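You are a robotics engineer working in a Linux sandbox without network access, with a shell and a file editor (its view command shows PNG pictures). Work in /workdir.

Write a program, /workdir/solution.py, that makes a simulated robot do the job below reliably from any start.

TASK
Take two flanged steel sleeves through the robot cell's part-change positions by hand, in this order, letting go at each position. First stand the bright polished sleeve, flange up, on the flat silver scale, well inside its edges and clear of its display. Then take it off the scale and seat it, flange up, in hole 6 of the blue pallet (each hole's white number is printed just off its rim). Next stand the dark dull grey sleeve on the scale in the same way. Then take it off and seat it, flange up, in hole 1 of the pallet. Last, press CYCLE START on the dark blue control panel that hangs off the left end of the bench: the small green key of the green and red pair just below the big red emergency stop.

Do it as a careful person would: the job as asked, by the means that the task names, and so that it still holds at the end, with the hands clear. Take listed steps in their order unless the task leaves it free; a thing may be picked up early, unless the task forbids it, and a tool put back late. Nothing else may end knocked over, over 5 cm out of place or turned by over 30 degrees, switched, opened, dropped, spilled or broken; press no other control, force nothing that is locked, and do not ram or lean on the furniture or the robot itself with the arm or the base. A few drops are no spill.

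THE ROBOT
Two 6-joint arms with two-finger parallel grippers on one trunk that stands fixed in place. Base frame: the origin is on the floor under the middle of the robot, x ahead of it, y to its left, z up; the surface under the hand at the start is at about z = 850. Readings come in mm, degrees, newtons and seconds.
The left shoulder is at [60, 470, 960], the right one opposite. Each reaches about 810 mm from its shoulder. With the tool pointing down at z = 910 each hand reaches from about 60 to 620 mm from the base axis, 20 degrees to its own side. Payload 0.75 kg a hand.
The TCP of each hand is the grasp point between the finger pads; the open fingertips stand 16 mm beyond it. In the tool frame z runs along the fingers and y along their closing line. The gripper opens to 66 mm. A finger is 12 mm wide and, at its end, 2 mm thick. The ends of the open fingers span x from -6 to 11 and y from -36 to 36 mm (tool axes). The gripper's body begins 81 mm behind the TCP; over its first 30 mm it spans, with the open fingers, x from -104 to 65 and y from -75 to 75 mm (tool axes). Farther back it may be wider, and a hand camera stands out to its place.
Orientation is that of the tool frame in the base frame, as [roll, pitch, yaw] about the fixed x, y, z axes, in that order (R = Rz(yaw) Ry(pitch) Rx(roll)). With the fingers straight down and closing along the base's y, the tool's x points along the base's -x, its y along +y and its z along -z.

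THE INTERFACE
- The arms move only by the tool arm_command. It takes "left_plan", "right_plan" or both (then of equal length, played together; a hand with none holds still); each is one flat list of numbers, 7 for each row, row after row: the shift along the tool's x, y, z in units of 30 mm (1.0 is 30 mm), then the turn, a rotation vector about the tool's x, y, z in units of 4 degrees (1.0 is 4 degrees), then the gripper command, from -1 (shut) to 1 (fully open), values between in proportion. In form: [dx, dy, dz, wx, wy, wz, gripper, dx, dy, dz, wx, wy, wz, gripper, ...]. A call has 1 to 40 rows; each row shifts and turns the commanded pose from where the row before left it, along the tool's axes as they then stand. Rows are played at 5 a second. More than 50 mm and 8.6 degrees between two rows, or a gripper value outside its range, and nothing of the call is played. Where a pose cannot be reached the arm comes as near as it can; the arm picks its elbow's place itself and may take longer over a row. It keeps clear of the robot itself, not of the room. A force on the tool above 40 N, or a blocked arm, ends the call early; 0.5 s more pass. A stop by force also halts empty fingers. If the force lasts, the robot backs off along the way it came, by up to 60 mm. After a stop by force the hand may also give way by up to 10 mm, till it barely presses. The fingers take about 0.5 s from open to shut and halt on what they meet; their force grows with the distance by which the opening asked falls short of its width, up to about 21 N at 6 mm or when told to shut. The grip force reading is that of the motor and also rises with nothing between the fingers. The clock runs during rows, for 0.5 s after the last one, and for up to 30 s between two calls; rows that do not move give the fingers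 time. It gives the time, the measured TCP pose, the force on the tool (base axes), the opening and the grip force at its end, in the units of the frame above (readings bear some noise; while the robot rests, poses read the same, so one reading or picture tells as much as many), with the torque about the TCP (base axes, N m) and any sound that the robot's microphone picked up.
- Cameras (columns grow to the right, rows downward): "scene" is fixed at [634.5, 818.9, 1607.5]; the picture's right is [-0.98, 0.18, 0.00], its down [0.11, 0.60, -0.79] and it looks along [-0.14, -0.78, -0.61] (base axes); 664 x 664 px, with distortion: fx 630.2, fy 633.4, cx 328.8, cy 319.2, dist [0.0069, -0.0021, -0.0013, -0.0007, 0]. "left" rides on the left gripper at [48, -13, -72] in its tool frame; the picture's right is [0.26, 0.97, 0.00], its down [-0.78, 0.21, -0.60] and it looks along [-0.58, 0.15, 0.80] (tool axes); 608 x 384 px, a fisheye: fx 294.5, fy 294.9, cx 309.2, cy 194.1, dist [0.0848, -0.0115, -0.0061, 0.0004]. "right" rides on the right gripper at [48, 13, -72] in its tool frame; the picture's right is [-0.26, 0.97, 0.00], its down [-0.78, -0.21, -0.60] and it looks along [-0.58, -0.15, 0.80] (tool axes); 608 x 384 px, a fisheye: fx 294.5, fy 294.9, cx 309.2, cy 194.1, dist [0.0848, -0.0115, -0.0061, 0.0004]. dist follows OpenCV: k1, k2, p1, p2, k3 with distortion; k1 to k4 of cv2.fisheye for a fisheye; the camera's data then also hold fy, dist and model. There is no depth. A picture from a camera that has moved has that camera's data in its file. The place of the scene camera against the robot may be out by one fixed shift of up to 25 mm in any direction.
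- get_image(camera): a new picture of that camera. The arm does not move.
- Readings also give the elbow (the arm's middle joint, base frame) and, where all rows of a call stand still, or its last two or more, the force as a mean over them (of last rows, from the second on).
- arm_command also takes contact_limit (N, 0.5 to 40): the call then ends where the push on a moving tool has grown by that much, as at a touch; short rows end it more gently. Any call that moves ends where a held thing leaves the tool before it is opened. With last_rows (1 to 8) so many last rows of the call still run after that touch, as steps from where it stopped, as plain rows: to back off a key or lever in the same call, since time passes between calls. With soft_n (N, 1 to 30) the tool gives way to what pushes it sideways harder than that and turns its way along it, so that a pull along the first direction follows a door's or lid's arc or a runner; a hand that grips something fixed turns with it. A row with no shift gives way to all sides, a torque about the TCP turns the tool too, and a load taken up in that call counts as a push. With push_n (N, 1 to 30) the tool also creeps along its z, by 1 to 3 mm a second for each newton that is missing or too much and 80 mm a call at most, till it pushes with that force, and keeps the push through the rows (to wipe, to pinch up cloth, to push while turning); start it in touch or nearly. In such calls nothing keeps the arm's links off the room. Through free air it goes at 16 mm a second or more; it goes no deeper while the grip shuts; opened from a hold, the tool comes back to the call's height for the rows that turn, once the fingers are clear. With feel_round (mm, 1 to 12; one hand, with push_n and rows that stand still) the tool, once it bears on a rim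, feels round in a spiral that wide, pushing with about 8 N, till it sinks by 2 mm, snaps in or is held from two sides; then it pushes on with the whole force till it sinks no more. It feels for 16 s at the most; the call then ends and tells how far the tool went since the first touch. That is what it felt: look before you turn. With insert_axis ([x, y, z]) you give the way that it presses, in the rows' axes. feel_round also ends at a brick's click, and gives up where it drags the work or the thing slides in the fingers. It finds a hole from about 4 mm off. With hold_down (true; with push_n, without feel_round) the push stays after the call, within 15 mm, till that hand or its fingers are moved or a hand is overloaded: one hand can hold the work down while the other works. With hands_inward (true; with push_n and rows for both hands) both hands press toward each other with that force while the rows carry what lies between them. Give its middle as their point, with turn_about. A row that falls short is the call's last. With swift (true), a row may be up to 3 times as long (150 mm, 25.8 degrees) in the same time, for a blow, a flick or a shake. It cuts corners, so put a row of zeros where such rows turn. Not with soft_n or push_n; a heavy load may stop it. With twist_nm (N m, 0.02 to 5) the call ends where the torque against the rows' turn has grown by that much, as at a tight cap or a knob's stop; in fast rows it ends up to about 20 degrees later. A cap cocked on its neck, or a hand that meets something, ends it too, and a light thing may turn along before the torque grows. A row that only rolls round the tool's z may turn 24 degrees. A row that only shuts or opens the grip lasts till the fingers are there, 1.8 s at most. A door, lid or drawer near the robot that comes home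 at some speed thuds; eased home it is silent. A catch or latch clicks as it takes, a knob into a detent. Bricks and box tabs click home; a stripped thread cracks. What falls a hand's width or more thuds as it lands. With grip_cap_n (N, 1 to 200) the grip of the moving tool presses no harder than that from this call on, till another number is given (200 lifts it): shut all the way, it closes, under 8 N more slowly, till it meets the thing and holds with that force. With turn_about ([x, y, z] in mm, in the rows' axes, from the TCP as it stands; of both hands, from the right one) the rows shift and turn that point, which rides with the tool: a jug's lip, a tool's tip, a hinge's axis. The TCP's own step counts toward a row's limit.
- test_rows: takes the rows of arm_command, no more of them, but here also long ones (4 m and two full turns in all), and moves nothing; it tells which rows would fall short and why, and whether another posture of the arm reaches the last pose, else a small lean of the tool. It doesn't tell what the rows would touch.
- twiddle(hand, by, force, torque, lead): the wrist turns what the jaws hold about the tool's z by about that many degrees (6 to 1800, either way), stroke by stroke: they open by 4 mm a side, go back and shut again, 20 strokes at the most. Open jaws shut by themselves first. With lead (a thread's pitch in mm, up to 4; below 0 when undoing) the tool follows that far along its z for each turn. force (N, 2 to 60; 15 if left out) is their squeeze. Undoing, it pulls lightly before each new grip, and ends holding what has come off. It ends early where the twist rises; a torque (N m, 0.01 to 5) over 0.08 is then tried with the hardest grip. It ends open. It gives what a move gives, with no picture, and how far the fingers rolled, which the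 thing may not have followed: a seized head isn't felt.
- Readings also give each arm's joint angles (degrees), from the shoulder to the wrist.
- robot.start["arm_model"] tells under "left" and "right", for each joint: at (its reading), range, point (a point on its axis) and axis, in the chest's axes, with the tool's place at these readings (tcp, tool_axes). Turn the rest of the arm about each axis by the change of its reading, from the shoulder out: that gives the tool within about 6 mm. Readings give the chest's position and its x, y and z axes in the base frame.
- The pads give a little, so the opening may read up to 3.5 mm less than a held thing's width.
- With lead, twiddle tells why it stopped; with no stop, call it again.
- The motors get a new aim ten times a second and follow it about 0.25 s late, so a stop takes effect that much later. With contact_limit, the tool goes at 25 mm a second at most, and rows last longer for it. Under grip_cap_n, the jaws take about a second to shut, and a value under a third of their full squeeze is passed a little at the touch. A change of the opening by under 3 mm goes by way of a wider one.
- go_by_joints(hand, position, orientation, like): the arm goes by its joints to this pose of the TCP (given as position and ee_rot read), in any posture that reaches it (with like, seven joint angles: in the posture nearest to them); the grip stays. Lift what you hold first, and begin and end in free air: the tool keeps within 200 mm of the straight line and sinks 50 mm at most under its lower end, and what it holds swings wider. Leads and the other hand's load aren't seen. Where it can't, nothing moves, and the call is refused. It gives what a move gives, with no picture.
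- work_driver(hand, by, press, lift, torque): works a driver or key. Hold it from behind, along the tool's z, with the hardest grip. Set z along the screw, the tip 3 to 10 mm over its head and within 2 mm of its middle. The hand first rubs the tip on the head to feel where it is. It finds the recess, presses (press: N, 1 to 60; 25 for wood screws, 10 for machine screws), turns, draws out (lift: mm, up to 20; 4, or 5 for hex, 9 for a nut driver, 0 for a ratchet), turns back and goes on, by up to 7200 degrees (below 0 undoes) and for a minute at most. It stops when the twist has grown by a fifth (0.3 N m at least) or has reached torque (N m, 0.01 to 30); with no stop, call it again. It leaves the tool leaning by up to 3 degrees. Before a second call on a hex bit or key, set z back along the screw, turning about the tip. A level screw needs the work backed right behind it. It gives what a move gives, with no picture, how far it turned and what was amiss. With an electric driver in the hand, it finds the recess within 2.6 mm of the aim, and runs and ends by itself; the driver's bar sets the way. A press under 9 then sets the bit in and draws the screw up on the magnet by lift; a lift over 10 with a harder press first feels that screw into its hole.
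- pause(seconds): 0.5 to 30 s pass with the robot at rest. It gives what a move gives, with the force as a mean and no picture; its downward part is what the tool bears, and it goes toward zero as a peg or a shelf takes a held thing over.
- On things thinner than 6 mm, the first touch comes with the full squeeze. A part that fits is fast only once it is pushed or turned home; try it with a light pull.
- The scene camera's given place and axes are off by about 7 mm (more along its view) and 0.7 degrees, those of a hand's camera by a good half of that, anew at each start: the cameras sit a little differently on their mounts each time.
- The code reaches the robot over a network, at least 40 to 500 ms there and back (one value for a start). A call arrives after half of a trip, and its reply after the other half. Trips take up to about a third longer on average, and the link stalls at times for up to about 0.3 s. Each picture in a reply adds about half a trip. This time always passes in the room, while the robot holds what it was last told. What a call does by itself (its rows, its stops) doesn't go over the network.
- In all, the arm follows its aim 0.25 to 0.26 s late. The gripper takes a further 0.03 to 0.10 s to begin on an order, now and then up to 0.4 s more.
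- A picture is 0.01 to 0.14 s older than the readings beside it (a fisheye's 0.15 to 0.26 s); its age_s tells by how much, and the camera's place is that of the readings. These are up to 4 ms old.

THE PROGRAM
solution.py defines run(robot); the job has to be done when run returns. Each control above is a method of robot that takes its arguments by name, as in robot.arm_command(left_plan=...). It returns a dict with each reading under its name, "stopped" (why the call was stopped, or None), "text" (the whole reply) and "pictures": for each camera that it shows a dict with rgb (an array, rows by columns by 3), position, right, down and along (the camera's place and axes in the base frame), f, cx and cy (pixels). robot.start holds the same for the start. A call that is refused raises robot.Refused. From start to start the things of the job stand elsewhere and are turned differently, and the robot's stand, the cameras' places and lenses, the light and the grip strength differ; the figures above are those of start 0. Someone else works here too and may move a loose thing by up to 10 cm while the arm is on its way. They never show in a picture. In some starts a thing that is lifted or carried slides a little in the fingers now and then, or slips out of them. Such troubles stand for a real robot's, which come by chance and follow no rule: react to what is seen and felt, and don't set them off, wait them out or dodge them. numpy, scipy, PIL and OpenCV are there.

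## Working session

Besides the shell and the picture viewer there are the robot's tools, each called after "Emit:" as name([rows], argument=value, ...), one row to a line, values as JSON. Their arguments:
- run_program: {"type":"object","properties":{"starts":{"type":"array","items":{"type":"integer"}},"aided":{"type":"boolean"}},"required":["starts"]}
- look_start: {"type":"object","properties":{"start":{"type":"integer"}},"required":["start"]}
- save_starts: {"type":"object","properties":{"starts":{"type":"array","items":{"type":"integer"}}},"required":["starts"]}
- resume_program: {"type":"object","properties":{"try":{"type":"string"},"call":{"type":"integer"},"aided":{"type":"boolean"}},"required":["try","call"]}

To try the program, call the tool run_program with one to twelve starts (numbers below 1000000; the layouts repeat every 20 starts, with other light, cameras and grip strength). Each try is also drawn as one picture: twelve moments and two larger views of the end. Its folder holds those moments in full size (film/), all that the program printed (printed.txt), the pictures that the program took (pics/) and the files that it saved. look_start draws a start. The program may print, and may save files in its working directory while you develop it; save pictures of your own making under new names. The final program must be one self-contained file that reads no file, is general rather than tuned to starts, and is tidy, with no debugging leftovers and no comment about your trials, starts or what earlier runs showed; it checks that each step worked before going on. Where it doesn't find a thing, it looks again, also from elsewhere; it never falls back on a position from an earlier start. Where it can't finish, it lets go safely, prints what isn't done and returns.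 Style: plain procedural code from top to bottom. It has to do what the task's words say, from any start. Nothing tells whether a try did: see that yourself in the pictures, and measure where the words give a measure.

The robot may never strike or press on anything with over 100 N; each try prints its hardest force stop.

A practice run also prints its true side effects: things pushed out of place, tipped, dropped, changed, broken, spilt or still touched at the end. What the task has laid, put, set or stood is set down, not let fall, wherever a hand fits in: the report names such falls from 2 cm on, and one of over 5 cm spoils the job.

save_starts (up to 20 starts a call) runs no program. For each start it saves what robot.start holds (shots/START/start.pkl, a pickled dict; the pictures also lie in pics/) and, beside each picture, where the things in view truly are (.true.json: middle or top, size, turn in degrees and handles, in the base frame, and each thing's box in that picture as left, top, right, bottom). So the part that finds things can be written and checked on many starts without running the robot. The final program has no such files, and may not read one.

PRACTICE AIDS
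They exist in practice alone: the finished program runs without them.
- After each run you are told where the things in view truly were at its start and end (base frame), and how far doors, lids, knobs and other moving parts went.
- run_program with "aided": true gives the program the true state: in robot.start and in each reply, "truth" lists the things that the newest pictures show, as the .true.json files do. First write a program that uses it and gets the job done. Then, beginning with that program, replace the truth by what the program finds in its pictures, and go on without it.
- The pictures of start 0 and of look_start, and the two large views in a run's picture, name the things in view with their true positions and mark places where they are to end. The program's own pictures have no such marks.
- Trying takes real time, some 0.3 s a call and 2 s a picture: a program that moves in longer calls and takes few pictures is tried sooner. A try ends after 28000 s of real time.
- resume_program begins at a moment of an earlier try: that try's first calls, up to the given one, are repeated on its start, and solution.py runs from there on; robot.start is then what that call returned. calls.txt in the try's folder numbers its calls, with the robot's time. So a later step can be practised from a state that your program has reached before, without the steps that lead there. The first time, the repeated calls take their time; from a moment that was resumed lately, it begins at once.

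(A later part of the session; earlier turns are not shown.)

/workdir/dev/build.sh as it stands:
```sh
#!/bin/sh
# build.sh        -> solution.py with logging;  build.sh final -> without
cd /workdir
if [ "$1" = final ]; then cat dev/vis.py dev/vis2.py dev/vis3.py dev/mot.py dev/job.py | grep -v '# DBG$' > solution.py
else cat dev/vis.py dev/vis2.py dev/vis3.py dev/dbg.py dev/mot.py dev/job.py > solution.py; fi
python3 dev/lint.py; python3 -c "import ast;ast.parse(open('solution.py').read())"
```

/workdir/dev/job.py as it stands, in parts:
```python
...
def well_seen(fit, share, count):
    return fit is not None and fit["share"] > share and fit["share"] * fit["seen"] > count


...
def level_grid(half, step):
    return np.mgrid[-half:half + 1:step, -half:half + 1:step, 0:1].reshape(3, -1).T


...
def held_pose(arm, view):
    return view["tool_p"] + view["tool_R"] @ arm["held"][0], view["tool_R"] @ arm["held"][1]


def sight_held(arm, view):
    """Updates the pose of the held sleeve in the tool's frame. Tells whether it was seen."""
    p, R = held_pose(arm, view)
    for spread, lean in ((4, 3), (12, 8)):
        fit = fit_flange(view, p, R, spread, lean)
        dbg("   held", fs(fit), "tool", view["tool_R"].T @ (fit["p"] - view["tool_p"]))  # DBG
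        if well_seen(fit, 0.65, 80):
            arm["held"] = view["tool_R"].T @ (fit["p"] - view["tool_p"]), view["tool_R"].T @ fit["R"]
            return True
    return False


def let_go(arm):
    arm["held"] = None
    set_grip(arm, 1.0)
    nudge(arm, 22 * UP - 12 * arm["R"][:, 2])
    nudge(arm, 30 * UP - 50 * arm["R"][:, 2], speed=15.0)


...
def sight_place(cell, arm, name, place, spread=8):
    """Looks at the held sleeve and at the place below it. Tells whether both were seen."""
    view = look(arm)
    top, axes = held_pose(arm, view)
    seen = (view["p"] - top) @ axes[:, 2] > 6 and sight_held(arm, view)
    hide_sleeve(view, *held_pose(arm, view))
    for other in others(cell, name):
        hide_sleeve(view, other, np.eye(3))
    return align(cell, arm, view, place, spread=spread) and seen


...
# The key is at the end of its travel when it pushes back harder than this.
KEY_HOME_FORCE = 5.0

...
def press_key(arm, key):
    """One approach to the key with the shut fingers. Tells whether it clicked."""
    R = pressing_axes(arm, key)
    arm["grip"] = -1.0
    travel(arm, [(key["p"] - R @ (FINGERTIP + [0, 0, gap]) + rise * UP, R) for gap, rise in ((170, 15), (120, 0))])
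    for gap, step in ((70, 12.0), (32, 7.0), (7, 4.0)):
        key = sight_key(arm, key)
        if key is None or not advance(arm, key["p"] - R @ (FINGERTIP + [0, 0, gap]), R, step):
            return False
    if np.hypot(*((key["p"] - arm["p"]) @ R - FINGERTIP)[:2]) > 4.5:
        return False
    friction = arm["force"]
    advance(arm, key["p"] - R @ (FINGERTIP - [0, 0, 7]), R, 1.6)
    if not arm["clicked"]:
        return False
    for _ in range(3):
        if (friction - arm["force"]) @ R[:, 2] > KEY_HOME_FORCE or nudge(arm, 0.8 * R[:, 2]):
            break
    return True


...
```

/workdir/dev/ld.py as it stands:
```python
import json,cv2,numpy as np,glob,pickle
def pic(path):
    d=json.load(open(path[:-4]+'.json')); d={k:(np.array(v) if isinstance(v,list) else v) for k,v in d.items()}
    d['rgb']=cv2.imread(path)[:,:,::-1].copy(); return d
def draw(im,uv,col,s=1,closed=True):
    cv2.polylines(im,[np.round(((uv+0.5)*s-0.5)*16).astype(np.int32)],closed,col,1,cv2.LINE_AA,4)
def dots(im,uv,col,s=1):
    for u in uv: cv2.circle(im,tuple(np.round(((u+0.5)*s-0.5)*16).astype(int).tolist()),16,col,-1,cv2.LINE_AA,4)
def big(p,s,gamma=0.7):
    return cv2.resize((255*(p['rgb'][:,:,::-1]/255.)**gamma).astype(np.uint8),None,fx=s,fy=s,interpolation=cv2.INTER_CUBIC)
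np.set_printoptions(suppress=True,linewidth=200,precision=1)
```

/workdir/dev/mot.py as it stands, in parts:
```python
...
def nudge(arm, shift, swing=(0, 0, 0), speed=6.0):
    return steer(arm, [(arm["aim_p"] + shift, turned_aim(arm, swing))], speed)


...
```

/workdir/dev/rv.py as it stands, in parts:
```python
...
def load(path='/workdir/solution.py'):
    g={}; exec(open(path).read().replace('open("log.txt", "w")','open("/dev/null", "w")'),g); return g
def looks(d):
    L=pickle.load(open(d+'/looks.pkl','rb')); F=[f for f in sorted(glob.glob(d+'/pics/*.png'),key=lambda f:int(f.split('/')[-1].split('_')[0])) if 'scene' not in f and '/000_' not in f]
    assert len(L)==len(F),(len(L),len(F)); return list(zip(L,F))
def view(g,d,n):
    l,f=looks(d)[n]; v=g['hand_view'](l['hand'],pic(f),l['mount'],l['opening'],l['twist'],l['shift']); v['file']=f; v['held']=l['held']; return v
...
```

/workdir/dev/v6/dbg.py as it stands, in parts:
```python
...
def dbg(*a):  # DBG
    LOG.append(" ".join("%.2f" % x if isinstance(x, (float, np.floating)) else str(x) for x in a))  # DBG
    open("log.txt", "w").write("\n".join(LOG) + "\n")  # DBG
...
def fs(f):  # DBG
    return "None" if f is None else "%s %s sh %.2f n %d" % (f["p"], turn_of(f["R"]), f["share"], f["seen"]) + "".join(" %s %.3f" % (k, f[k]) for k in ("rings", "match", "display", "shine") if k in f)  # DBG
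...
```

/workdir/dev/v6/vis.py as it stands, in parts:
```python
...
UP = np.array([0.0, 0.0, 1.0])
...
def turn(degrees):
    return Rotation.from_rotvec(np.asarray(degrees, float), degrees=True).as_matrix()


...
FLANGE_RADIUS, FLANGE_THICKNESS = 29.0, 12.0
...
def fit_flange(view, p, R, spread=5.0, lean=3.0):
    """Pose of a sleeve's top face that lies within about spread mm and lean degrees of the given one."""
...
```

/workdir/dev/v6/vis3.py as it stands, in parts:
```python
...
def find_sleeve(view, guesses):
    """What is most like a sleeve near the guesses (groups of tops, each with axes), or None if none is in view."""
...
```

```bash
cd /workdir && python3 - <<'EOF'
s=open('dev/job.py').read()
old=s[s.index('def sight_held(arm, view):'):s.index('def let_go(arm):')]
new='''def held_by_top(view, p, R):
    """The pose of the held sleeve from its top face, if the camera looks down on that; or None."""
    for spread, lean in ((4, 3), (12, 8)) if (view["p"] - p) @ R[:, 2] > 6 else ():
        fit = fit_flange(view, p, R, spread, lean)
        dbg("   held", fs(fit), "tool", view["tool_R"].T @ (fit["p"] - view["tool_p"]))  # DBG
        if well_seen(fit, 0.65, 80):
            return fit
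    return None


def held_by_side(view, p, R):
    """The pose of the held sleeve from its whole outline, even if it has swivelled between the pads; or None."""
    swivels = [turn(angle * view["tool_R"][:, 1]) @ R for angle in range(-24, 25, 6)]
    fit = find_sleeve(view, [(p + FLANGE_THICKNESS / 2 * (S - R)[:, 2] + level_grid(6, 3) + rise * UP, S)
                             for S in swivels for rise in (-6, -3, 0, 3)])
    dbg("EVENT held by side", fs(fit))  # DBG
    return fit if well_seen(fit, 0.45, 80) else None


def sight_held(arm, view):
    """Updates the pose of the held sleeve in the tool's frame. Tells whether it was seen."""
    fit = held_by_top(view, *held_pose(arm, view)) or held_by_side(view, *held_pose(arm, view))
    if fit is not None:
        arm["held"] = view["tool_R"].T @ (fit["p"] - view["tool_p"]), view["tool_R"].T @ fit["R"]
    return fit is not None


'''
s=s.replace(old,new)
s=s.replace('''    top, axes = held_pose(arm, view)
    seen = (view["p"] - top) @ axes[:, 2] > 6 and sight_held(arm, view)
''','''    seen = sight_held(arm, view)
''')
s=s.replace('''        if (friction - arm["force"]) @ R[:, 2] > KEY_HOME_FORCE or nudge(arm, 0.8 * R[:, 2]):
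''','''        if nudge(arm, 0.8 * R[:, 2]) or (friction - arm["force"]) @ R[:, 2] > KEY_HOME_FORCE:
''')
s=s.replace('KEY_HOME_FORCE = 5.0','KEY_HOME_FORCE = 8.0')
open('dev/job.py','w').write(s)
EOF
grep -n "sight_place\|sight_held" dev/job.py; cat dev/rv.py; cat dev/lint.py; grep -c "held " runs/0[23]*/log.txt | tail -5
```

```text
305:def sight_held(arm, view):
456:def sight_place(cell, arm, name, place, spread=8):
459:    seen = sight_held(arm, view)
473:            if not holding(arm) or not (sight_place(cell, arm, name, place) or place == "pallet"):
673:    sight_place(cell, arm, name, place, 16)
702:    sight_place(cell, arm, name, place, 16)
import sys,glob,pickle; sys.path.insert(0,'/workdir/dev')
from ld import *; from sheet import sheet
def load(path='/workdir/solution.py'):
    g={}; exec(open(path).read().replace('open("log.txt", "w")','open("/dev/null", "w")'),g); return g
def looks(d):
    L=pickle.load(open(d+'/looks.pkl','rb')); F=[f for f in sorted(glob.glob(d+'/pics/*.png'),key=lambda f:int(f.split('/')[-1].split('_')[0])) if 'scene' not in f and '/000_' not in f]
    assert len(L)==len(F),(len(L),len(F)); return list(zip(L,F))
def view(g,d,n):
    l,f=looks(d)[n]; v=g['hand_view'](l['hand'],pic(f),l['mount'],l['opening'],l['twist'],l['shift']); v['file']=f; v['held']=l['held']; return v
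if __name__=='__main__':
    sheet([looks(a.split(':')[0])[int(a.split(':')[1])][1] for a in sys.argv[1:]],'/workdir/dev/z.png',2,0.8)
import ast,sys,builtins,symtable
src=open('/workdir/solution.py').read(); top=symtable.symtable(src,'s','exec'); tree=ast.parse(src)
defined={s.get_name() for s in top.get_symbols() if s.is_assigned() or s.is_imported() or s.is_namespace()}
used={n.id for n in ast.walk(tree) if isinstance(n,ast.Name) and isinstance(n.ctx,ast.Load)}
def walk(t):
    for s in t.get_symbols():
        if s.is_global() and s.is_referenced() and s.get_name() not in defined and not hasattr(builtins,s.get_name()): print('undefined',t.get_name(),s.get_name())
    for c in t.get_children(): walk(c)
walk(top)
for d in defined-used-{'run'}: print('unused',d)
for f in tree.body:
    if isinstance(f,ast.FunctionDef):
        ld={n.id for n in ast.walk(f) if isinstance(n,ast.Name) and isinstance(n.ctx,ast.Load)}
        st={n.id for n in ast.walk(f) if isinstance(n,ast.Name) and isinstance(n.ctx,ast.Store)}|{a.arg for a in f.args.args}
        if st-ld-{'_'}: print('unused local',f.name,st-ld-{'_'})
runs/034_start230/log.txt:2
runs/035_start208/log.txt:12
runs/035_start213/log.txt:4
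runs/035_start221/log.txt:4
runs/035_start234/log.txt:0
```

```bash
cd /workdir && sh dev/build.sh && cat > dev/t33.py <<'EOF'
import os; os.environ['OMP_NUM_THREADS']='1'
import sys; sys.path.insert(0,'/workdir/dev')
from rv import *
import numpy as np,time
from multiprocessing import Pool
g=load(); cv2.setNumThreads(1)
def job(a):
    d,n=a
    v=view(g,d,n)
    p,R=v['tool_p']+v['tool_R']@v['held'][0],v['tool_R']@v['held'][1]
    above=(v['p']-p)@R[:,2]
    t=g['held_by_top'](v,p,R); f=g['held_by_side'](v,p,R)
    ref=t or dict(p=p,R=R)
    if f is None: return '%s %d above %.0f top %s side None'%(d[5:],n,above,t is not None)
    foot=lambda x:x['p']-62*x['R'][:,2]
    return '%s %d above %.0f top %s sh %.2f n %d dtop %s dfoot %s ang %.1f'%(d[5:],n,above,t is not None,f['share'],f['seen'],(f['p']-ref['p'])@v['tool_R'],(foot(f)-foot(ref))@v['tool_R'],np.degrees(np.arccos(min(1,f['R'][:,2]@ref['R'][:,2]))))
if __name__=='__main__':
    jobs=[];flat=[]
    for d in sorted(glob.glob('runs/02[3-9]*')+glob.glob('runs/03*')):
        if not os.path.exists(d+'/looks.pkl'): continue
        try: L=looks(d)
        except AssertionError: continue
        for n,(l,f) in enumerate(L):
            if l['held'] is not None:
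                cam=np.array([48,0,-72.]); ab=(cam-l['held'][0])@l['held'][1][:,2]
                (flat if ab<9 else jobs).append((d,n))
    print(len(flat),len(jobs))
    rng=np.random.default_rng(0)
    sel=[flat[i] for i in rng.permutation(len(flat))[:36]]+[jobs[i] for i in rng.permutation(len(jobs))[:30]]
    with Pool(2) as P:
        for r in P.imap(job,sel): print(r)
EOF
time python3 dev/t33.py 2>&1 | cut -c1-170
```

```text
5 384
035_start208 50 above -42 top False side None
035_start208 134 above -52 top False sh 0.61 n 132 dtop [-2.7 -1.8  0. ] dfoot [-2.7 -1.8  3.3] ang 3.0
035_start208 92 above -53 top False side None
034_start213 46 above -83 top False sh 0.62 n 131 dtop [-0.7 -0.3 -0.2] dfoot [ 9.8 -0.3 31.2] ang 30.9
034_start221 46 above -87 top False side None
025_start130 50 above 47 top True sh 0.72 n 232 dtop [ 0.2 -0.   0.2] dfoot [-0.5  0.1  0.4] ang 0.7
025_start126 18 above 54 top True sh 0.68 n 232 dtop [ 0.3 -0.1  0.1] dfoot [-0.4  0.2  0.3] ang 0.6
028_start5000 15 above 60 top True sh 0.67 n 227 dtop [0.2 0.  0.4] dfoot [-0.7 -0.3  0.6] ang 0.9
024_start121 45 above 54 top True sh 0.70 n 237 dtop [ 0.2 -0.   0.2] dfoot [-0.6  0.3  0.4] ang 0.8
024_start9 23 above 45 top True sh 0.65 n 244 dtop [0.2 0.  0.2] dfoot [-0.7 -0.1  0.5] ang 0.9
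029_start201 8 above 47 top True sh 0.67 n 243 dtop [ 0.3 -0.1  0.2] dfoot [-0.6  0.1  0.5] ang 0.8
035_start208 68 above 21 top True sh 0.65 n 251 dtop [ 0.2 -0.1 -0.3] dfoot [-0.1 -0.1 -0. ] ang 0.4
029_start201 17 above 39 top True sh 0.65 n 237 dtop [ 0.2 -0.   0.1] dfoot [-0.5  0.2  0.4] ang 0.8
035_start208 153 above 29 top True sh 0.63 n 251 dtop [ 0.5  0.1 -0.7] dfoot [ 0.1  0.1 -0.5] ang 0.4
025_start128 77 above 46 top True sh 0.68 n 242 dtop [ 0.2 -0.   0.2] dfoot [-0.6  0.2  0.5] ang 0.9
029_start201 53 above 52 top True sh 0.59 n 242 dtop [ 0.4  0.1 -0.5] dfoot [ 0.7  0.7 -0.6] ang 0.6
024_start123 28 above 24 top True sh 0.73 n 246 dtop [ 0.4  0.1 -0.2] dfoot [-0.4 -0.   0.3] ang 0.9
029_start204 51 above 26 top True sh 0.58 n 243 dtop [-1.6 -0.2  2.4] dfoot [-2.8 -0.7  3.2] ang 1.4
025_start130 26 above 53 top True sh 0.66 n 239 dtop [0.2 0.  0.2] dfoot [-0.6 -0.2  0.4] ang 0.8
029_start200 42 above 46 top True sh 0.57 n 224 dtop [-1.1 -0.2  1. ] dfoot [-0.4 -0.2  0.8] ang 0.7
029_start201 11 above 43 top True sh 0.69 n 239 dtop [ 0.2 -0.   0.2] dfoot [-0.6  0.3  0.5] ang 0.9
029_start200 10 above 50 top True sh 0.69 n 245 dtop [ 0.2 -0.   0.2] dfoot [-0.6  0.3  0.5] ang 0.8
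025_start128 38 above 16 top True sh 0.62 n 223 dtop [-2.7  0.9  5.5] dfoot [-0.8  0.4  3.5] ang 2.6
029_start200 27 above 53 top True sh 0.68 n 235 dtop [ 0.3 -0.   0. ] dfoot [-0.2  0.2  0.2] ang 0.5
025_start127 29 above 33 top True sh 0.72 n 244 dtop [ 0.3 -0.   0. ] dfoot [-0.6 -0.2  0.5] ang 0.9
025_start127 17 above 52 top True side None
031_start5006 10 above 20 top True sh 0.73 n 256 dtop [0.2 0.  0.1] dfoot [-0.6  0.1  0.7] ang 0.9
029_start200 7 above 51 top True sh 0.73 n 240 dtop [ 0.2 -0.   0.2] dfoot [-0.5  0.2  0.4] ang 0.8
024_start125 61 above 35 top True sh 0.66 n 256 dtop [ 0.1  0.1 -0. ] dfoot [-0.3  0.   0.2] ang 0.4
024_start122 17 above 51 top True sh 0.68 n 238 dtop [0.2 0.1 0.1] dfoot [-0.4 -0.1  0.2] ang 0.6
029_start204 11 above 58 top True sh 0.77 n 241 dtop [0.3 0.  0.1] dfoot [-0.5  0.2  0.3] ang 0.7
029_start200 56 above 54 top True sh 0.59 n 223 dtop [-1.1 -0.   0.9] dfoot [-0.4 -0.3  0.8] ang 0.7
024_start122 13 above 33 top True sh 0.68 n 246 dtop [ 0.4 -0.  -0.2] dfoot [-0.5  0.1  0.3] ang 0.9
024_start9 39 above 51 top True sh 0.67 n 230 dtop [ 0.2 -0.1  0.2] dfoot [-0.4  0.2  0.3] ang 0.6
024_start120 16 above 54 top True side None
real	1m8.049s
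user	1m44.609s
sys	0m1.992s
```

```bash
cd /workdir && sh dev/build.sh final && awk 'length>120{print FILENAME": "FNR": "length}' solution.py; grep -n "dbg\|DBG\|open(" solution.py; wc -l solution.py; mkdir -p dev/v7 && cp solution.py dev/vis.py dev/vis2.py dev/vis3.py dev/mot.py dev/job.py dev/v7/; sed -n 1,380p solution.py
```

```text
1678 solution.py
"""Takes two flanged sleeves over the scale into their holes in the pallet, then presses CYCLE START.

The file runs from geometry and edge fitting, through finding each thing and moving an arm, to the steps of the job.
Lengths are in mm and angles in degrees. A pose is a place p and axes R; a sleeve's place is the middle of its top.
"""
import cv2
import numpy as np
from scipy.ndimage import map_coordinates
from scipy.spatial.transform import Rotation

UP = np.array([0.0, 0.0, 1.0])
BENCH_Z = 850.0
SIDE = {"left": 1.0, "right": -1.0}

PALLET_HALF = np.array([83.5, 119.0])
PALLET_TOP = 30.0
HOLE_RADIUS = 19.2
HOLES = {n + 1: np.array([40.0 - 80.0 * (n // 3), 78.0 - 78.0 * (n % 3), 0.0]) for n in range(6)}


def unit(v):
    return v / np.linalg.norm(v, axis=-1, keepdims=True)


def turn(degrees):
    return Rotation.from_rotvec(np.asarray(degrees, float), degrees=True).as_matrix()


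def turn_of(R):
    return Rotation.from_matrix(R).as_rotvec(degrees=True)


def heading_of(v):
    return np.degrees(np.arctan2(v[1], v[0]))


def ring(radius, count, z=0.0):
    """Points and counter-clockwise tangents of a level circle."""
    a = np.linspace(0, 2 * np.pi, count, endpoint=False)
    return (np.c_[radius * np.cos(a), radius * np.sin(a), np.full(count, z)],
            np.c_[-np.sin(a), np.cos(a), np.zeros(count)])


def segment(a, b, count, first=0.04, last=0.96):
    a, b = np.array(a, float), np.array(b, float)
    return a + np.linspace(first, last, count)[:, None] * (b - a), np.tile(unit(b - a), (count, 1))


def joined(parts):
    return tuple(np.concatenate(column) for column in zip(*parts))


def make_view(picture):
    axes = np.stack([picture["right"], picture["down"], picture["along"]], 1)
    view = dict(picture, R=Rotation.from_matrix(axes).as_matrix(), p=np.array(picture["position"], float))
    view["rgb"] = cv2.GaussianBlur(np.asarray(picture["rgb"], np.float32), (0, 0), 0.6)
    view["free"] = cv2.erode(np.ones(view["rgb"].shape[:2], np.float32), np.ones((7, 7)), borderValue=0)
    return view


def project(view, points):
    x, y, z = np.moveaxis((points - view["p"]) @ view["R"], -1, 0)
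    k = view.get("dist", np.zeros(5))
    if view.get("model") == "fisheye":
        r = np.hypot(x, y) + 1e-9
        t = np.minimum(np.arctan2(r, z), 1.6)
        s = t * np.polyval([k[3], k[2], k[1], k[0], 1], t * t) / r
        u, v = x * s, y * s
    else:
        a, b = np.clip([x, y] / np.maximum(z, 1e-3), -2, 2)
        r2 = a * a + b * b
        s = np.polyval([k[4], k[1], k[0], 1], r2)
        u = a * s + 2 * k[2] * a * b + k[3] * (r2 + 2 * a * a)
        v = b * s + 2 * k[3] * a * b + k[2] * (r2 + 2 * b * b)
    return np.stack([view["f"] * u + view["cx"], view.get("fy", view["f"]) * v + view["cy"]], -1)


def sample(image, pixels):
    at = [pixels[..., 1], pixels[..., 0]]
    if image.ndim == 2:
        return map_coordinates(image, at, order=1, mode="nearest")
    return np.stack([map_coordinates(image[..., c], at, order=1, mode="nearest") for c in range(3)], -1)


def outline(view, model, p, R):
    """Pixels of a model's edge points and the edges' normals in the picture."""
    points = model[0] @ R.T + p
    pixels = project(view, points)
    along = unit(project(view, points + 0.1 * model[1] @ R.T) - pixels + 1e-12)
    return pixels, np.c_[-along[:, 1], along[:, 0]]


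def find_edges(image, pixels, normals, signs, reach):
    """Offset and strength of the best step along each normal: rising (1), falling (-1) or either (0)."""
    steps = np.arange(-reach - 1, reach + 1.01, 0.5)
    profile = sample(image, pixels[:, None] + steps[:, None] * normals[:, None])
    change = profile[:, 4:] - profile[:, :-4]
    steps = steps[2:-2]
    if image.ndim == 2:
        change = change[..., None]
    strength = np.where(signs[:, None] == 0, np.sqrt((change ** 2).mean(2)), signs[:, None] * change.mean(2))
    best = (strength * (1 - 0.5 * (steps / reach) ** 2)).argmax(1).clip(1, len(steps) - 2)
    before, peak, after = (strength[np.arange(len(best)), best + d] for d in (-1, 0, 1))
    fine = np.clip(0.5 * (before - after) / np.minimum(before - 2 * peak + after, -1e-6), -1, 1)
    return steps[best] + 0.5 * fine, peak


def fit_edges(view, image, model, p, R, slack, reaches, contrast):
    """Moves a model (points, tangents, signs) from the pose p, R till its edges lie on the picture's.

    slack gives how far the pose may be off (3 shifts, 3 turns). Returns the pose, the share of the
    visible points that lie on an edge, and the number of visible points."""
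    def posed(x):
        return p + x[:3], turn(x[3:]) @ R

    def pixels_at(x):
        shift, axes = posed(x)
        return project(view, model[0] @ axes.T + shift)

    x, slack = np.zeros(6), np.asarray(slack, float)
    for reach in reaches:
        pixels, normals = outline(view, model, *posed(x))
        offsets, strength = find_edges(image, pixels, normals, model[2], reach)
        visible = sample(view["free"], pixels) > 0.5
        usable = visible & (strength > contrast)
        targets = pixels + offsets[:, None] * normals
        scale = max(0.3 * reach, 0.5)
        for _ in range(3):
            now = pixels_at(x)
            error = ((now - targets) * normals).sum(1)
            J = np.stack([((pixels_at(x + 0.01 * d) - now) * normals).sum(1) / 0.01 for d in np.eye(6)], 1)
            weight = usable / (1 + (error / scale) ** 2) / (2 * scale) ** 2
            x = x - np.linalg.solve(J.T * weight @ J + np.diag(slack ** -2), J.T * weight @ error + x / slack ** 2)
    on_edge = usable & (np.abs(error) < 0.9)
    return dict(p=posed(x)[0], R=posed(x)[1], share=on_edge.sum() / max(visible.sum(), 1), seen=visible.sum())


def top_view(view, image, centre, half, step):
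    """The picture as it lies on the level plane through centre: x runs down the rows, y along them."""
    span = np.arange(-half, half + 0.01, step)
    grid = np.stack(np.broadcast_arrays(span[:, None], span[None], 0.0), -1) + centre
    u, v = np.moveaxis(project(view, grid).astype(np.float32), -1, 0)
    return cv2.remap(image, u, v, cv2.INTER_LINEAR), cv2.remap(view["free"], u, v, cv2.INTER_NEAREST), grid


def camera_mount(hand):
    """Nominal place and axes of a hand's camera in its tool frame."""
    s = SIDE[hand]
    along, right = unit(np.array([-0.5768, 0.1528 * s, 0.8025])), np.array([0.256 * s, 0.9667, 0.0])
    down = unit(np.cross(along, right))
    return np.array([48.1, -12.6 * s, -71.6]), np.stack([np.cross(down, along), down, along], 1)


def finger_corners(side, opening):
    """A finger's outline in the tool frame: back, the two corners of the tip, inner edge."""
    corners = np.array([[16.3, 48.0, -20.0], [9.1, 32.5, 15.75], [-0.76, 32.3, 15.35], [-20.3, 37.5, -40.0]])
    return (corners - [0, 33 - opening / 2, 0]) * [1, side, 1]


def calibrate_camera(hand, picture):
    """Where the camera truly sits on the hand, from the outline of the open fingers."""
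    view = make_view(picture)
    view["p"], view["R"] = camera_mount(hand)
    parts = []
    for side in (1, -1):
        c = finger_corners(side, 66)
        for part in (segment(c[0], c[1], 14), segment(c[1], c[2], 6, 0.2, 0.8), segment(c[2], c[3], 16)):
            parts.append(part + (np.full(len(part[0]), side),))
    model = joined(parts)
    light = np.minimum(view["rgb"].max(2), 130)
    pixels, normals = outline(view, model, np.zeros(3), np.eye(3))
    shifts = np.mgrid[-10:11:2, -10:11:2, -12:13:3].reshape(3, -1).T
    pixels = project(view, model[0] + shifts[:, None])
    outward = 4 * normals * model[2][:, None]
    score = np.clip(sample(light, pixels + outward) - sample(light, pixels - outward), -30, 30).sum(1)
    fit = fit_edges(view, light, model, shifts[score.argmax()], np.eye(3), [6, 6, 6, 0.4, 0.4, 0.4], (8, 5, 3, 2, 2), 8)
    return fit["R"].T @ (view["p"] - fit["p"]), fit["R"].T @ view["R"], fit["share"]


def hide(view, points, margin=9):
    hull = cv2.convexHull(project(view, points).clip(-3000, 3000).astype(np.int32))
    cv2.fillConvexPoly(view["free"], hull, 0)
    cv2.polylines(view["free"], [hull], True, 0, margin)


def hand_view(hand, picture, mount, opening, twist=np.eye(3), shift=0.0):
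    view = make_view(picture)
    p, R = camera_mount(hand)
    view["tool_R"] = view["R"] @ R.T
    view["tool_p"] = view["p"] - view["tool_R"] @ p + shift
    view["tool_R"] = twist @ view["tool_R"]
    view["p"], view["R"] = view["tool_p"] + view["tool_R"] @ mount[0], view["tool_R"] @ mount[1]
    for side in (1, -1):
        c = finger_corners(side, opening)
        root = np.array([c[0], c[3], c[3] + [-10, 0, -35], c[0] + [0, 30 * side, -55], c[0] + [3, 30 * side, -8]])
        for part in (c, root):
            hide(view, part @ view["tool_R"].T + view["tool_p"])
    return view


def blueness(view):
    return view["rgb"][..., 2] - view["rgb"][..., 0]


def fit_pallet(view, p, R, slack=(15, 15, 15, 4, 4, 4), reaches=(10, 7, 4, 3, 2, 2)):
    parts = [(ring(HOLE_RADIUS, 36)[0] + hole, ring(HOLE_RADIUS, 36)[1], np.ones(36)) for hole in HOLES.values()]
    corners = np.c_[PALLET_HALF * [[1, -1], [1, 1], [-1, 1], [-1, -1]], np.zeros(4)]
    for a, b in zip(corners, np.roll(corners, -1, 0)):
        if np.cross(b - a, UP) @ ((view["p"] - p) @ R - a) < 0:
            parts.append(segment(a, b, 30) + (-np.ones(30),))
    points, tangents, signs = joined(parts)
    return fit_edges(view, blueness(view), (points, tangents, signs), p, R, slack, reaches, 10)


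FLANGE_RADIUS, FLANGE_THICKNESS = 29.0, 12.0
BODY_RADIUS, SLEEVE_HEIGHT = 17.5, 62.0
# Circular edges of a flange: radius, depth, step in brightness going outward, and the part of the
# circle that shows it (-1 is the far side, 1 the side that faces the camera).
FLANGE_EDGES = ((28.0, 0.0, 0, -1.0, -0.5), (28.0, 0.0, 0, 0.5, 1.0), (29.0, 1.0, 0, 0.5, 1.0),
                (29.0, 12.1, 0, 0.6, 1.0), (19.9, 0.0, 1, -1.0, -0.3), (19.9, 0.0, 1, 0.6, 1.0),
                (17.05, 0.0, -1, 0.4, 1.0), (17.05, 0.0, -1, -1.0, -0.6), (10.9, 0.0, 1, 0.3, 1.0),
                (10.9, 0.0, 0, -1.0, -0.3))


def flange_model(view, p, R):
    """The edges of a sleeve's flange that show from this view."""
    toward = (view["p"] - p) @ R
    level = np.hypot(*toward[:2])
    parts = []
    for radius, depth, sign, first, last in FLANGE_EDGES:
        if depth == 0 or level > 1.5 * FLANGE_RADIUS:
            points, tangents = ring(radius, int(3.2 * radius), -depth)
            facing = points[:, :2] @ toward[:2] / (radius * level)
            keep = (facing >= first) & (facing <= last)
            parts.append((points[keep], tangents[keep], np.full(keep.sum(), sign)))
    if level > 0.5 * toward[2] > FLANGE_RADIUS / 4 and level > 1.5 * FLANGE_RADIUS:
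        for side in (1, -1):
            angle = np.arctan2(toward[1], toward[0]) + side * np.arccos(FLANGE_RADIUS / level)
            rim = FLANGE_RADIUS * np.array([np.cos(angle), np.sin(angle), 0])
            parts.append(segment(rim - 2 * UP, rim - 9 * UP, 6) + (np.zeros(6),))
    return joined(parts)


def edge_maps(view, blur):
    """How strongly the picture rises along each of 16 directions, spread by blur pixels."""
    grey = np.log(view["rgb"].mean(2) + 20)
    gx, gy = (cv2.Sobel(grey, cv2.CV_32F, *order, scale=0.125) for order in ((1, 0), (0, 1)))
    norm = (gx * gx + gy * gy + 0.02 ** 2) ** 1.5
    kernel = cv2.getStructuringElement(cv2.MORPH_ELLIPSE, (2 * blur + 1,) * 2)
    rises = [np.maximum(gx * np.cos(a) + gy * np.sin(a), 0) ** 3 / norm for a in np.arange(16) * np.pi / 8]
    return np.stack([cv2.blur(cv2.dilate(rise.astype(np.float32), kernel), (3, 3)) for rise in rises])


def fit_flange(view, p, R, spread=5.0, lean=3.0):
    """Pose of a sleeve's top face that lies within about spread mm and lean degrees of the given one."""
    pixels_per_mm = view["f"] / np.linalg.norm(p - view["p"])
    model = flange_model(view, p, R)
    normals = outline(view, model, p, R)[1]
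    sight = unit(p - view["p"])
    across = unit(np.cross(view["R"][:, 1], sight))
    step = max(2.5 / pixels_per_mm, spread / 7)
    span = np.arange(-np.ceil(spread / step), np.ceil(spread / step) + 1) * step
    grid = np.stack(np.meshgrid(span, span, np.linspace(-spread, spread, 5)), -1).reshape(-1, 3)
    shifts = grid @ np.stack([across, np.cross(sight, across), sight])
    height, width = view["free"].shape
    column, row = np.moveaxis(project(view, model[0] @ R.T + p + shifts[:, None]).round().astype(int), -1, 0)
    row, column = row.clip(0, height - 1), column.clip(0, width - 1)
    maps = edge_maps(view, 1)
    direction = np.round(np.arctan2(normals[:, 1], normals[:, 0]) * 8 / np.pi).astype(int)
    rising, falling = maps[direction % 16, row, column], maps[(direction + 8) % 16, row, column]
    score = np.where(model[2] == 0, np.maximum(rising, falling), np.where(model[2] > 0, rising, falling))
    score = (score * view["free"][row, column]).sum(1)
    fits = []
    slack = (8, 8, 8, lean, lean, 0.01)
    for _ in range(4):
        shift = shifts[score.argmax()]
        score[np.linalg.norm((shifts - shift) / step, axis=1) < 1.8] = -1
        fits.append(fit_edges(view, view["rgb"], model, p + shift, R, slack, (4, 3, 2, 2), 3))
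    best = max(fits, key=lambda f: f["share"])
    model = flange_model(view, best["p"], best["R"])
    fits = [fit_edges(view, view["rgb"], model, best["p"], turn(nod * lean * across) @ best["R"], slack, (3, 2, 2), 3)
            for nod in (0, -0.8, 0.8)]
    return max(fits, key=lambda f: f["share"])


def peaks(score, count, apart):
    found = []
    score = score.copy()
    for _ in range(count):
        row, column = np.unravel_index(score.argmax(), score.shape)
        found.append((score[row, column], row, column))
        cv2.circle(score, (int(column), int(row)), apart, -1e9, -1)
    return found


def flange_candidates(view, centre, half, count):
    """Places on the level through centre that look like rings of a flange's size."""
    image, free, grid = top_view(view, view["rgb"], centre, half + 32, 1.0)
    image = np.log(cv2.GaussianBlur(image, (0, 0), 0.8) + 15)
    gx, gy = (cv2.Sobel(image, cv2.CV_32F, *order, scale=0.125) for order in ((0, 1), (1, 0)))
    norm = ((gx * gx + gy * gy).mean(2) + 0.015 ** 2) / np.maximum(free, 1e-6)
    even, odd = (gx * gx - gy * gy).mean(2) / norm, (2 * gx * gy).mean(2) / norm
    x, y = np.mgrid[-32:33, -32:33]
    radius, angle = np.hypot(x, y), np.arctan2(y, x)
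    score = 0
    for r, width in ((28.3, 1.2), (18.3, 1.8), (10.3, 1.2)):
        band = np.exp(-0.5 * ((radius - r) / width) ** 2)
        band /= 3 * band.sum()
        score += cv2.filter2D(even, -1, band * np.cos(2 * angle)) + cv2.filter2D(odd, -1, band * np.sin(2 * angle))
    return [(value, grid[row + 32, column + 32]) for value, row, column in peaks(score[32:-32, 32:-32], count, 25)]


def find_flanges(view, centre, half, heights, count):
    """The upright sleeves whose top lies within half of centre, at about one of the heights above it."""
    candidates = [c for z in heights for c in flange_candidates(view, centre + z * UP, half, count)]
    found = []
    for rings, p in sorted(candidates, key=lambda c: -c[0]):
        if rings > 0.42 and all(np.linalg.norm(p - other["p"]) > 45 for other in found):
            fit = dict(fit_flange(view, p, np.eye(3), 8), rings=rings)
            if fit["seen"] > 100 and fit["share"] + rings > 1.15:
                found.append(fit)
    return found


def flange_brightness(view, fit):
    points = np.vstack([ring(r, 24)[0] for r in (13.5, 22.5, 25.5)]) @ fit["R"].T + fit["p"]
    pixels = project(view, points)
    return float(np.median(sample(view["rgb"], pixels).mean(1)[sample(view["free"], pixels) > 0.5]))


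def best_placing(evidence, draw_template, half, step, angles):
    """Cell and turn at which a template, drawn over points x, y, matches the evidence best."""
    span = np.arange(-half, half + 0.01, step)
    x, y = np.meshgrid(span, span, indexing="ij")
    best = (-np.inf,)
    for angle in angles:
        c, s = np.cos(np.radians(angle)), np.sin(np.radians(angle))
        template = draw_template(c * x + s * y, c * y - s * x).astype(np.float32)
        score = cv2.filter2D(evidence, -1, template / np.abs(template).sum(), borderType=cv2.BORDER_CONSTANT)
        best = max(best, peaks(score, 1, 1)[0] + (angle,))
    return best


def pallet_template(x, y):
    outside = np.maximum(np.abs(x) - PALLET_HALF[0], np.abs(y) - PALLET_HALF[1])
    in_hole = np.min([np.hypot(x - h[0], y - h[1]) for h in HOLES.values()], 0) < HOLE_RADIUS
    return np.where(in_hole, -2.0, np.where(outside < 0, 1.0, np.where(outside < 25, -1.0, 0.0)))


def find_pallet(view, centre, half):
    """Pose of the middle of the pallet's top, turned so that the holes bear the numbers in HOLES."""
    rgb = view["rgb"]
    blue = np.clip(((rgb[..., 2] - rgb[..., 0]) / (rgb[..., 2] + rgb[..., 0] + 60) - 0.2) * 10, -1, 1)
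    image, free, grid = top_view(view, blue, centre, half + 130, 4.0)
    _, row, column, angle = best_placing(image * free, pallet_template, 180, 4.0, range(-90, 90, 6))
    start = grid[row, column]
    fits = [fit_pallet(view, start + [dx, dy, 0], turn(angle * UP))
            for dx, dy in ((0, 0), (9, 0), (-9, 0), (0, 9), (0, -9))]
    fit = max(fits, key=lambda f: f["share"])
    fit = fit_pallet(view, fit["p"], fit["R"], reaches=(4, 3, 2, 2))
    if numeral_whiteness(view, fit["p"], fit["R"] @ turn(180 * UP)) > numeral_whiteness(view, fit["p"], fit["R"]):
        fit["R"] = fit["R"] @ turn(180 * UP)
    return fit


NUMERAL_OFFSET = np.array([-28.0, 26.0, 0.0])


def numeral_whiteness(view, p, R):
    patch = np.mgrid[-7:8, -5:6, 0:1].reshape(3, -1).T
    shares = []
    for hole in HOLES.values():
        pixels = project(view, (hole + NUMERAL_OFFSET + patch) @ R.T + p)
        if sample(view["free"], pixels).min() > 0.5:
            shares.append(sample(view["rgb"][..., 0], pixels).std())
    return np.median(shares) if shares else 0.0


SCALE_HALF = np.array([108.0, 83.2])
SCALE_TOP, SCALE_CORNER = 18.0, 16.0
```

Emit:
run_program(starts=[5020,5021,5022,5023,5024,5025,5026,5027,5028,5029,5033,5034])

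```text
start 5020: the program ran to its end; ended at 46 s after 29 calls; force stops 0; side effects: none; picture: runs/036_start5020/film.png
truly, at the start (base frame, mm): polished sleeve middle [483.0, 124.0, 881.0], turned -126.0 degrees; bench scale pan top [379.0, -190.0, 868.0], turned -90.0 degrees; pallet nest 6 top [311.0, -38.0, 858.0], turned -90.0 degrees; dull sleeve middle [627.0, 99.0, 881.0], turned -159.0 degrees; pallet nest 1 top [391.0, 118.0, 858.0], turned -90.0 degrees; cycle start key middle [830.0, 374.0, 1118.0], slid to -0.0 (shut 0.0, open 2.0); bench scale tare button middle [275.0, -245.0, 869.0], slid to -0.0 (shut 0.0, open 2.0); path clear button middle [590.0, -488.0, 916.0], slid to -0.0 (shut 0.0, open 4.0); path selector middle [605.0, -435.0, 919.0], turned to 40.0 degrees (shut 0.0, open 120.0); fixture key middle [537.0, -240.0, 941.0], turned -90.0 degrees; touch pad five middle [585.0, -340.0, 911.0], slid to -0.0 (shut 0.0, open 5.0); plain spare fixture key middle [521.0, -240.0, 909.0], turned to 0.0 degrees (shut 0.0, open 80.0); bench scale middle [361.0, -190.0, 859.0], turned -90.0 degrees
truly, at the end (base frame, mm): polished sleeve middle [483.0, 124.0, 881.0], turned -126.0 degrees; bench scale pan top [379.0, -190.0, 868.0], turned -90.0 degrees; pallet nest 6 top [311.0, -38.0, 858.0], turned -90.0 degrees; dull sleeve middle [627.0, 99.0, 881.0], turned -159.0 degrees; pallet nest 1 top [391.0, 118.0, 858.0], turned -90.0 degrees; cycle start key middle [830.0, 374.0, 1118.0], slid to -0.0 (shut 0.0, open 2.0); bench scale tare button middle [275.0, -245.0, 869.0], slid to -0.0 (shut 0.0, open 2.0); path clear button middle [590.0, -488.0, 916.0], slid to -0.0 (shut 0.0, open 4.0); path selector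 middle [605.0, -435.0, 919.0], turned to 40.0 degrees (shut 0.0, open 120.0); fixture key middle [537.0, -240.0, 941.0], turned -90.0 degrees; touch pad five middle [585.0, -340.0, 911.0], slid to -0.0 (shut 0.0, open 5.0); plain spare fixture key middle [521.0, -240.0, 909.0], turned to 0.0 degrees (shut 0.0, open 80.0); bench scale middle [361.0, -190.0, 859.0], turned -90.0 degrees; touch pad six middle [705.0, -360.0, 991.0], slid to -0.0 (shut 0.0, open 5.0); touch pad three middle [635.0, -240.0, 961.0], slid to -0.0 (shut 0.0, open 5.0)
truly, parts that move: cycle start key slides from 0 (shut) to 2 (open) mm: -0 at the start, -0 to -0 on the way, -0 at the end; bench scale tare button slides from 0 (shut) to 2 (open) mm: -0 at the start, -0 to -0 on the way, -0 at the end; path clear button slides from 0 (shut) to 4 (open) mm: -0 at the start, -0 to -0 on the way, -0 at the end; path selector turns from 0 (shut) to 120 (open) degrees: 40 at the start, 40 to 40 on the way, 40 at the end; touch pad five slides from 0 (shut) to 5 (open) mm: -0 at the start, -0 to -0 on the way, -0 at the end; plain spare fixture key turns from 0 (shut) to 80 (open) degrees: 0 at the start, 0 to 0 on the way, 0 at the end; touch pad one slides from 0 (shut) to 5 (open) mm: -0 at the start, -0 to -0 on the way, -0 at the end; touch pad three slides from 0 (shut) to 5 (open) mm: -0 at the start, -0 to -0 on the way, -0 at the end
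Stopped, because the scale was not found. Not done: stand the polished sleeve on the scale; seat the polished sleeve in hole 6; stand the dull sleeve on the scale; seat the dull sleeve in hole 1; check both seats; press CYCLE START.

start 5021: the program ran to its end; ended at 635 s after 375 calls; force stops 2, the hardest at 40 N; side effects: none; picture: runs/036_start5021/film.png
truly, at the start (base frame, mm): polished sleeve middle [450.0, 53.0, 881.0], turned 16.0 degrees; bench scale pan top [368.0, -176.0, 868.0], turned -90.0 degrees; pallet nest 6 top [300.0, -24.0, 858.0], turned -90.0 degrees; dull sleeve middle [626.0, 37.0, 881.0], turned -142.0 degrees; pallet nest 1 top [380.0, 132.0, 858.0], turned -90.0 degrees; cycle start key middle [780.0, 424.0, 1118.0], slid to -0.0 (shut 0.0, open 2.0); path clear button middle [540.0, -438.0, 916.0], slid to -0.0 (shut 0.0, open 4.0); path selector middle [555.0, -385.0, 919.0], turned to 40.0 degrees (shut 0.0, open 120.0); bench scale tare button middle [264.0, -231.0, 869.0], slid to -0.0 (shut 0.0, open 2.0); touch pad five middle [535.0, -290.0, 911.0], slid to -0.0 (shut 0.0, open 5.0); fixture key middle [487.0, -190.0, 941.0], turned -90.0 degrees; fixture key switch middle [501.0, -190.0, 941.0], turned to -0.0 degrees (shut 0.0, open 90.0); parts pallet middle [340.0, 54.0, 865.0], turned -90.0 degrees; plain spare fixture key middle [471.0, -190.0, 909.0], turned to 0.0 degrees (shut 0.0, open 80.0); bench scale middle [350.0, -176.0, 859.0], turned -90.0 degrees; touch pad six middle [655.0, -310.0, 991.0], slid to -0.0 (shut 0.0, open 5.0)
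truly, at the end (base frame, mm): polished sleeve middle [300.0, -21.0, 889.0], turned 8.0 degrees; bench scale pan top [368.0, -176.0, 868.0], turned -90.0 degrees; pallet nest 6 top [300.0, -24.0, 858.0], turned -90.0 degrees; dull sleeve middle [382.0, 131.0, 889.0], turned -152.0 degrees; pallet nest 1 top [380.0, 132.0, 858.0], turned -90.0 degrees; cycle start key middle [780.0, 424.0, 1118.0], slid to -0.0 (shut 0.0, open 2.0); path clear button middle [540.0, -438.0, 916.0], slid to -0.0 (shut 0.0, open 4.0); path selector middle [555.0, -385.0, 919.0], turned to 40.0 degrees (shut 0.0, open 120.0); bench scale tare button middle [264.0, -231.0, 869.0], slid to -0.0 (shut 0.0, open 2.0); touch pad five middle [535.0, -290.0, 911.0], slid to -0.0 (shut 0.0, open 5.0); fixture key middle [487.0, -190.0, 941.0], turned -90.0 degrees; fixture key switch middle [501.0, -190.0, 941.0], turned to -0.0 degrees (shut 0.0, open 90.0); plain spare fixture key middle [471.0, -190.0, 909.0], turned to 0.0 degrees (shut 0.0, open 80.0); bench scale middle [350.0, -176.0, 859.0], turned -90.0 degrees; touch pad six middle [655.0, -310.0, 991.0], slid to -0.0 (shut 0.0, open 5.0); control emergency stop middle [745.0, 421.0, 1192.0], slid to 0.0 (shut 0.0, open 6.0)
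truly, parts that move: cycle start key slides from 0 (shut) to 2 (open) mm: -0 at the start, -0 to 1.6 on the way, -0 at the end; path clear button slides from 0 (shut) to 4 (open) mm: -0 at the start, -0 to -0 on the way, -0 at the end; path selector turns from 0 (shut) to 120 (open) degrees: 40 at the start, 40 to 40 on the way, 40 at the end; bench scale tare button slides from 0 (shut) to 2 (open) mm: -0 at the start, -0 to -0 on the way, -0 at the end; touch pad five slides from 0 (shut) to 5 (open) mm: -0 at the start, -0 to -0 on the way, -0 at the end; fixture key switch turns from 0 (shut) to 90 (open) degrees: -0 at the start, -0 to -0 on the way, -0 at the end; plain spare fixture key turns from 0 (shut) to 80 (open) degrees: 0 at the start, 0 to 0 on the way, 0 at the end; touch pad six slides from 0 (shut) to 5 (open) mm: -0 at the start, -0 to -0 on the way, -0 at the end

start 5022: the program ran to its end; ended at 671 s after 418 calls; force stops 0; side effects: none; picture: runs/036_start5022/film.png
truly, at the start (base frame, mm): polished sleeve middle [491.0, 56.0, 881.0], turned -9.0 degrees; bench scale pan top [370.0, -240.0, 868.0], turned -90.0 degrees; pallet nest 6 top [302.0, -88.0, 858.0], turned -90.0 degrees; dull sleeve middle [615.0, -20.0, 881.0], turned -117.0 degrees; pallet nest 1 top [382.0, 68.0, 858.0], turned -90.0 degrees; cycle start key middle [830.0, 324.0, 1118.0], slid to -0.0 (shut 0.0, open 2.0); bench scale tare button middle [266.0, -295.0, 869.0], slid to -0.0 (shut 0.0, open 2.0); fixture key middle [537.0, -290.0, 941.0], turned -90.0 degrees; plain spare fixture key middle [521.0, -290.0, 909.0], turned to 0.0 degrees (shut 0.0, open 80.0); bench scale middle [352.0, -240.0, 859.0], turned -90.0 degrees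; path clear button middle [590.0, -538.0, 916.0], slid to -0.0 (shut 0.0, open 4.0); touch pad five middle [585.0, -390.0, 911.0], slid to -0.0 (shut 0.0, open 5.0); path selector middle [605.0, -485.0, 919.0], turned to 40.0 degrees (shut 0.0, open 120.0); touch pad three middle [635.0, -290.0, 961.0], slid to -0.0 (shut 0.0, open 5.0); touch pad six middle [705.0, -410.0, 991.0], slid to -0.0 (shut 0.0, open 5.0)
truly, at the end (base frame, mm): polished sleeve middle [301.0, -87.0, 889.0], turned -27.0 degrees; bench scale pan top [370.0, -240.0, 868.0], turned -90.0 degrees; pallet nest 6 top [302.0, -88.0, 858.0], turned -90.0 degrees; dull sleeve middle [383.0, 66.0, 889.0], turned -131.0 degrees; pallet nest 1 top [382.0, 68.0, 858.0], turned -90.0 degrees; cycle start key middle [830.0, 324.0, 1118.0], slid to -0.0 (shut 0.0, open 2.0); bench scale tare button middle [266.0, -295.0, 869.0], slid to -0.0 (shut 0.0, open 2.0); fixture key middle [537.0, -290.0, 941.0], turned -90.0 degrees; bench scale middle [352.0, -240.0, 859.0], turned -90.0 degrees; plain spare fixture key middle [521.0, -290.0, 909.0], turned to 0.0 degrees (shut 0.0, open 80.0); path clear button middle [590.0, -538.0, 916.0], slid to -0.0 (shut 0.0, open 4.0); touch pad five middle [585.0, -390.0, 911.0], slid to -0.0 (shut 0.0, open 5.0); path selector middle [605.0, -485.0, 919.0], turned to 40.0 degrees (shut 0.0, open 120.0); touch pad three middle [635.0, -290.0, 961.0], slid to -0.0 (shut 0.0, open 5.0); touch pad six middle [705.0, -410.0, 991.0], slid to -0.0 (shut 0.0, open 5.0)
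truly, parts that move: cycle start key slides from 0 (shut) to 2 (open) mm: -0 at the start, -0 to 1.7 on the way, -0 at the end; bench scale tare button slides from 0 (shut) to 2 (open) mm: -0 at the start, -0 to -0 on the way, -0 at the end; plain spare fixture key turns from 0 (shut) to 80 (open) degrees: 0 at the start, 0 to 0 on the way, 0 at the end; path clear button slides from 0 (shut) to 4 (open) mm: -0 at the start, -0 to -0 on the way, -0 at the end; touch pad five slides from 0 (shut) to 5 (open) mm: -0 at the start, -0 to -0 on the way, -0 at the end; path selector turns from 0 (shut) to 120 (open) degrees: 40 at the start, 40 to 40 on the way, 40 at the end; touch pad three slides from 0 (shut) to 5 (open) mm: -0 at the start, -0 to -0 on the way, -0 at the end; touch pad six slides from 0 (shut) to 5 (open) mm: -0 at the start, -0 to -0 on the way, -0 at the end

start 5023: the program ran to its end; ended at 576 s after 368 calls; force stops 0; side effects: none; picture: runs/036_start5023/film.png
truly, at the start (base frame, mm): polished sleeve middle [454.0, 151.0, 881.0], turned -50.0 degrees; bench scale pan top [362.0, -190.0, 868.0], turned -90.0 degrees; pallet nest 6 top [294.0, -38.0, 858.0], turned -90.0 degrees; dull sleeve middle [596.0, 80.0, 881.0], turned -9.0 degrees; pallet nest 1 top [374.0, 118.0, 858.0], turned -90.0 degrees; cycle start key middle [830.0, 374.0, 1118.0], slid to -0.0 (shut 0.0, open 2.0); bench scale tare button middle [258.0, -245.0, 869.0], slid to -0.0 (shut 0.0, open 2.0); path clear button middle [590.0, -488.0, 916.0], slid to -0.0 (shut 0.0, open 4.0); path selector middle [605.0, -435.0, 919.0], turned to 40.0 degrees (shut 0.0, open 120.0); fixture key middle [537.0, -240.0, 941.0], turned -90.0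 degrees; touch pad five middle [585.0, -340.0, 911.0], slid to -0.0 (shut 0.0, open 5.0); plain spare fixture key middle [521.0, -240.0, 909.0], turned to 0.0 degrees (shut 0.0, open 80.0); bench scale middle [344.0, -190.0, 859.0], turned -90.0 degrees
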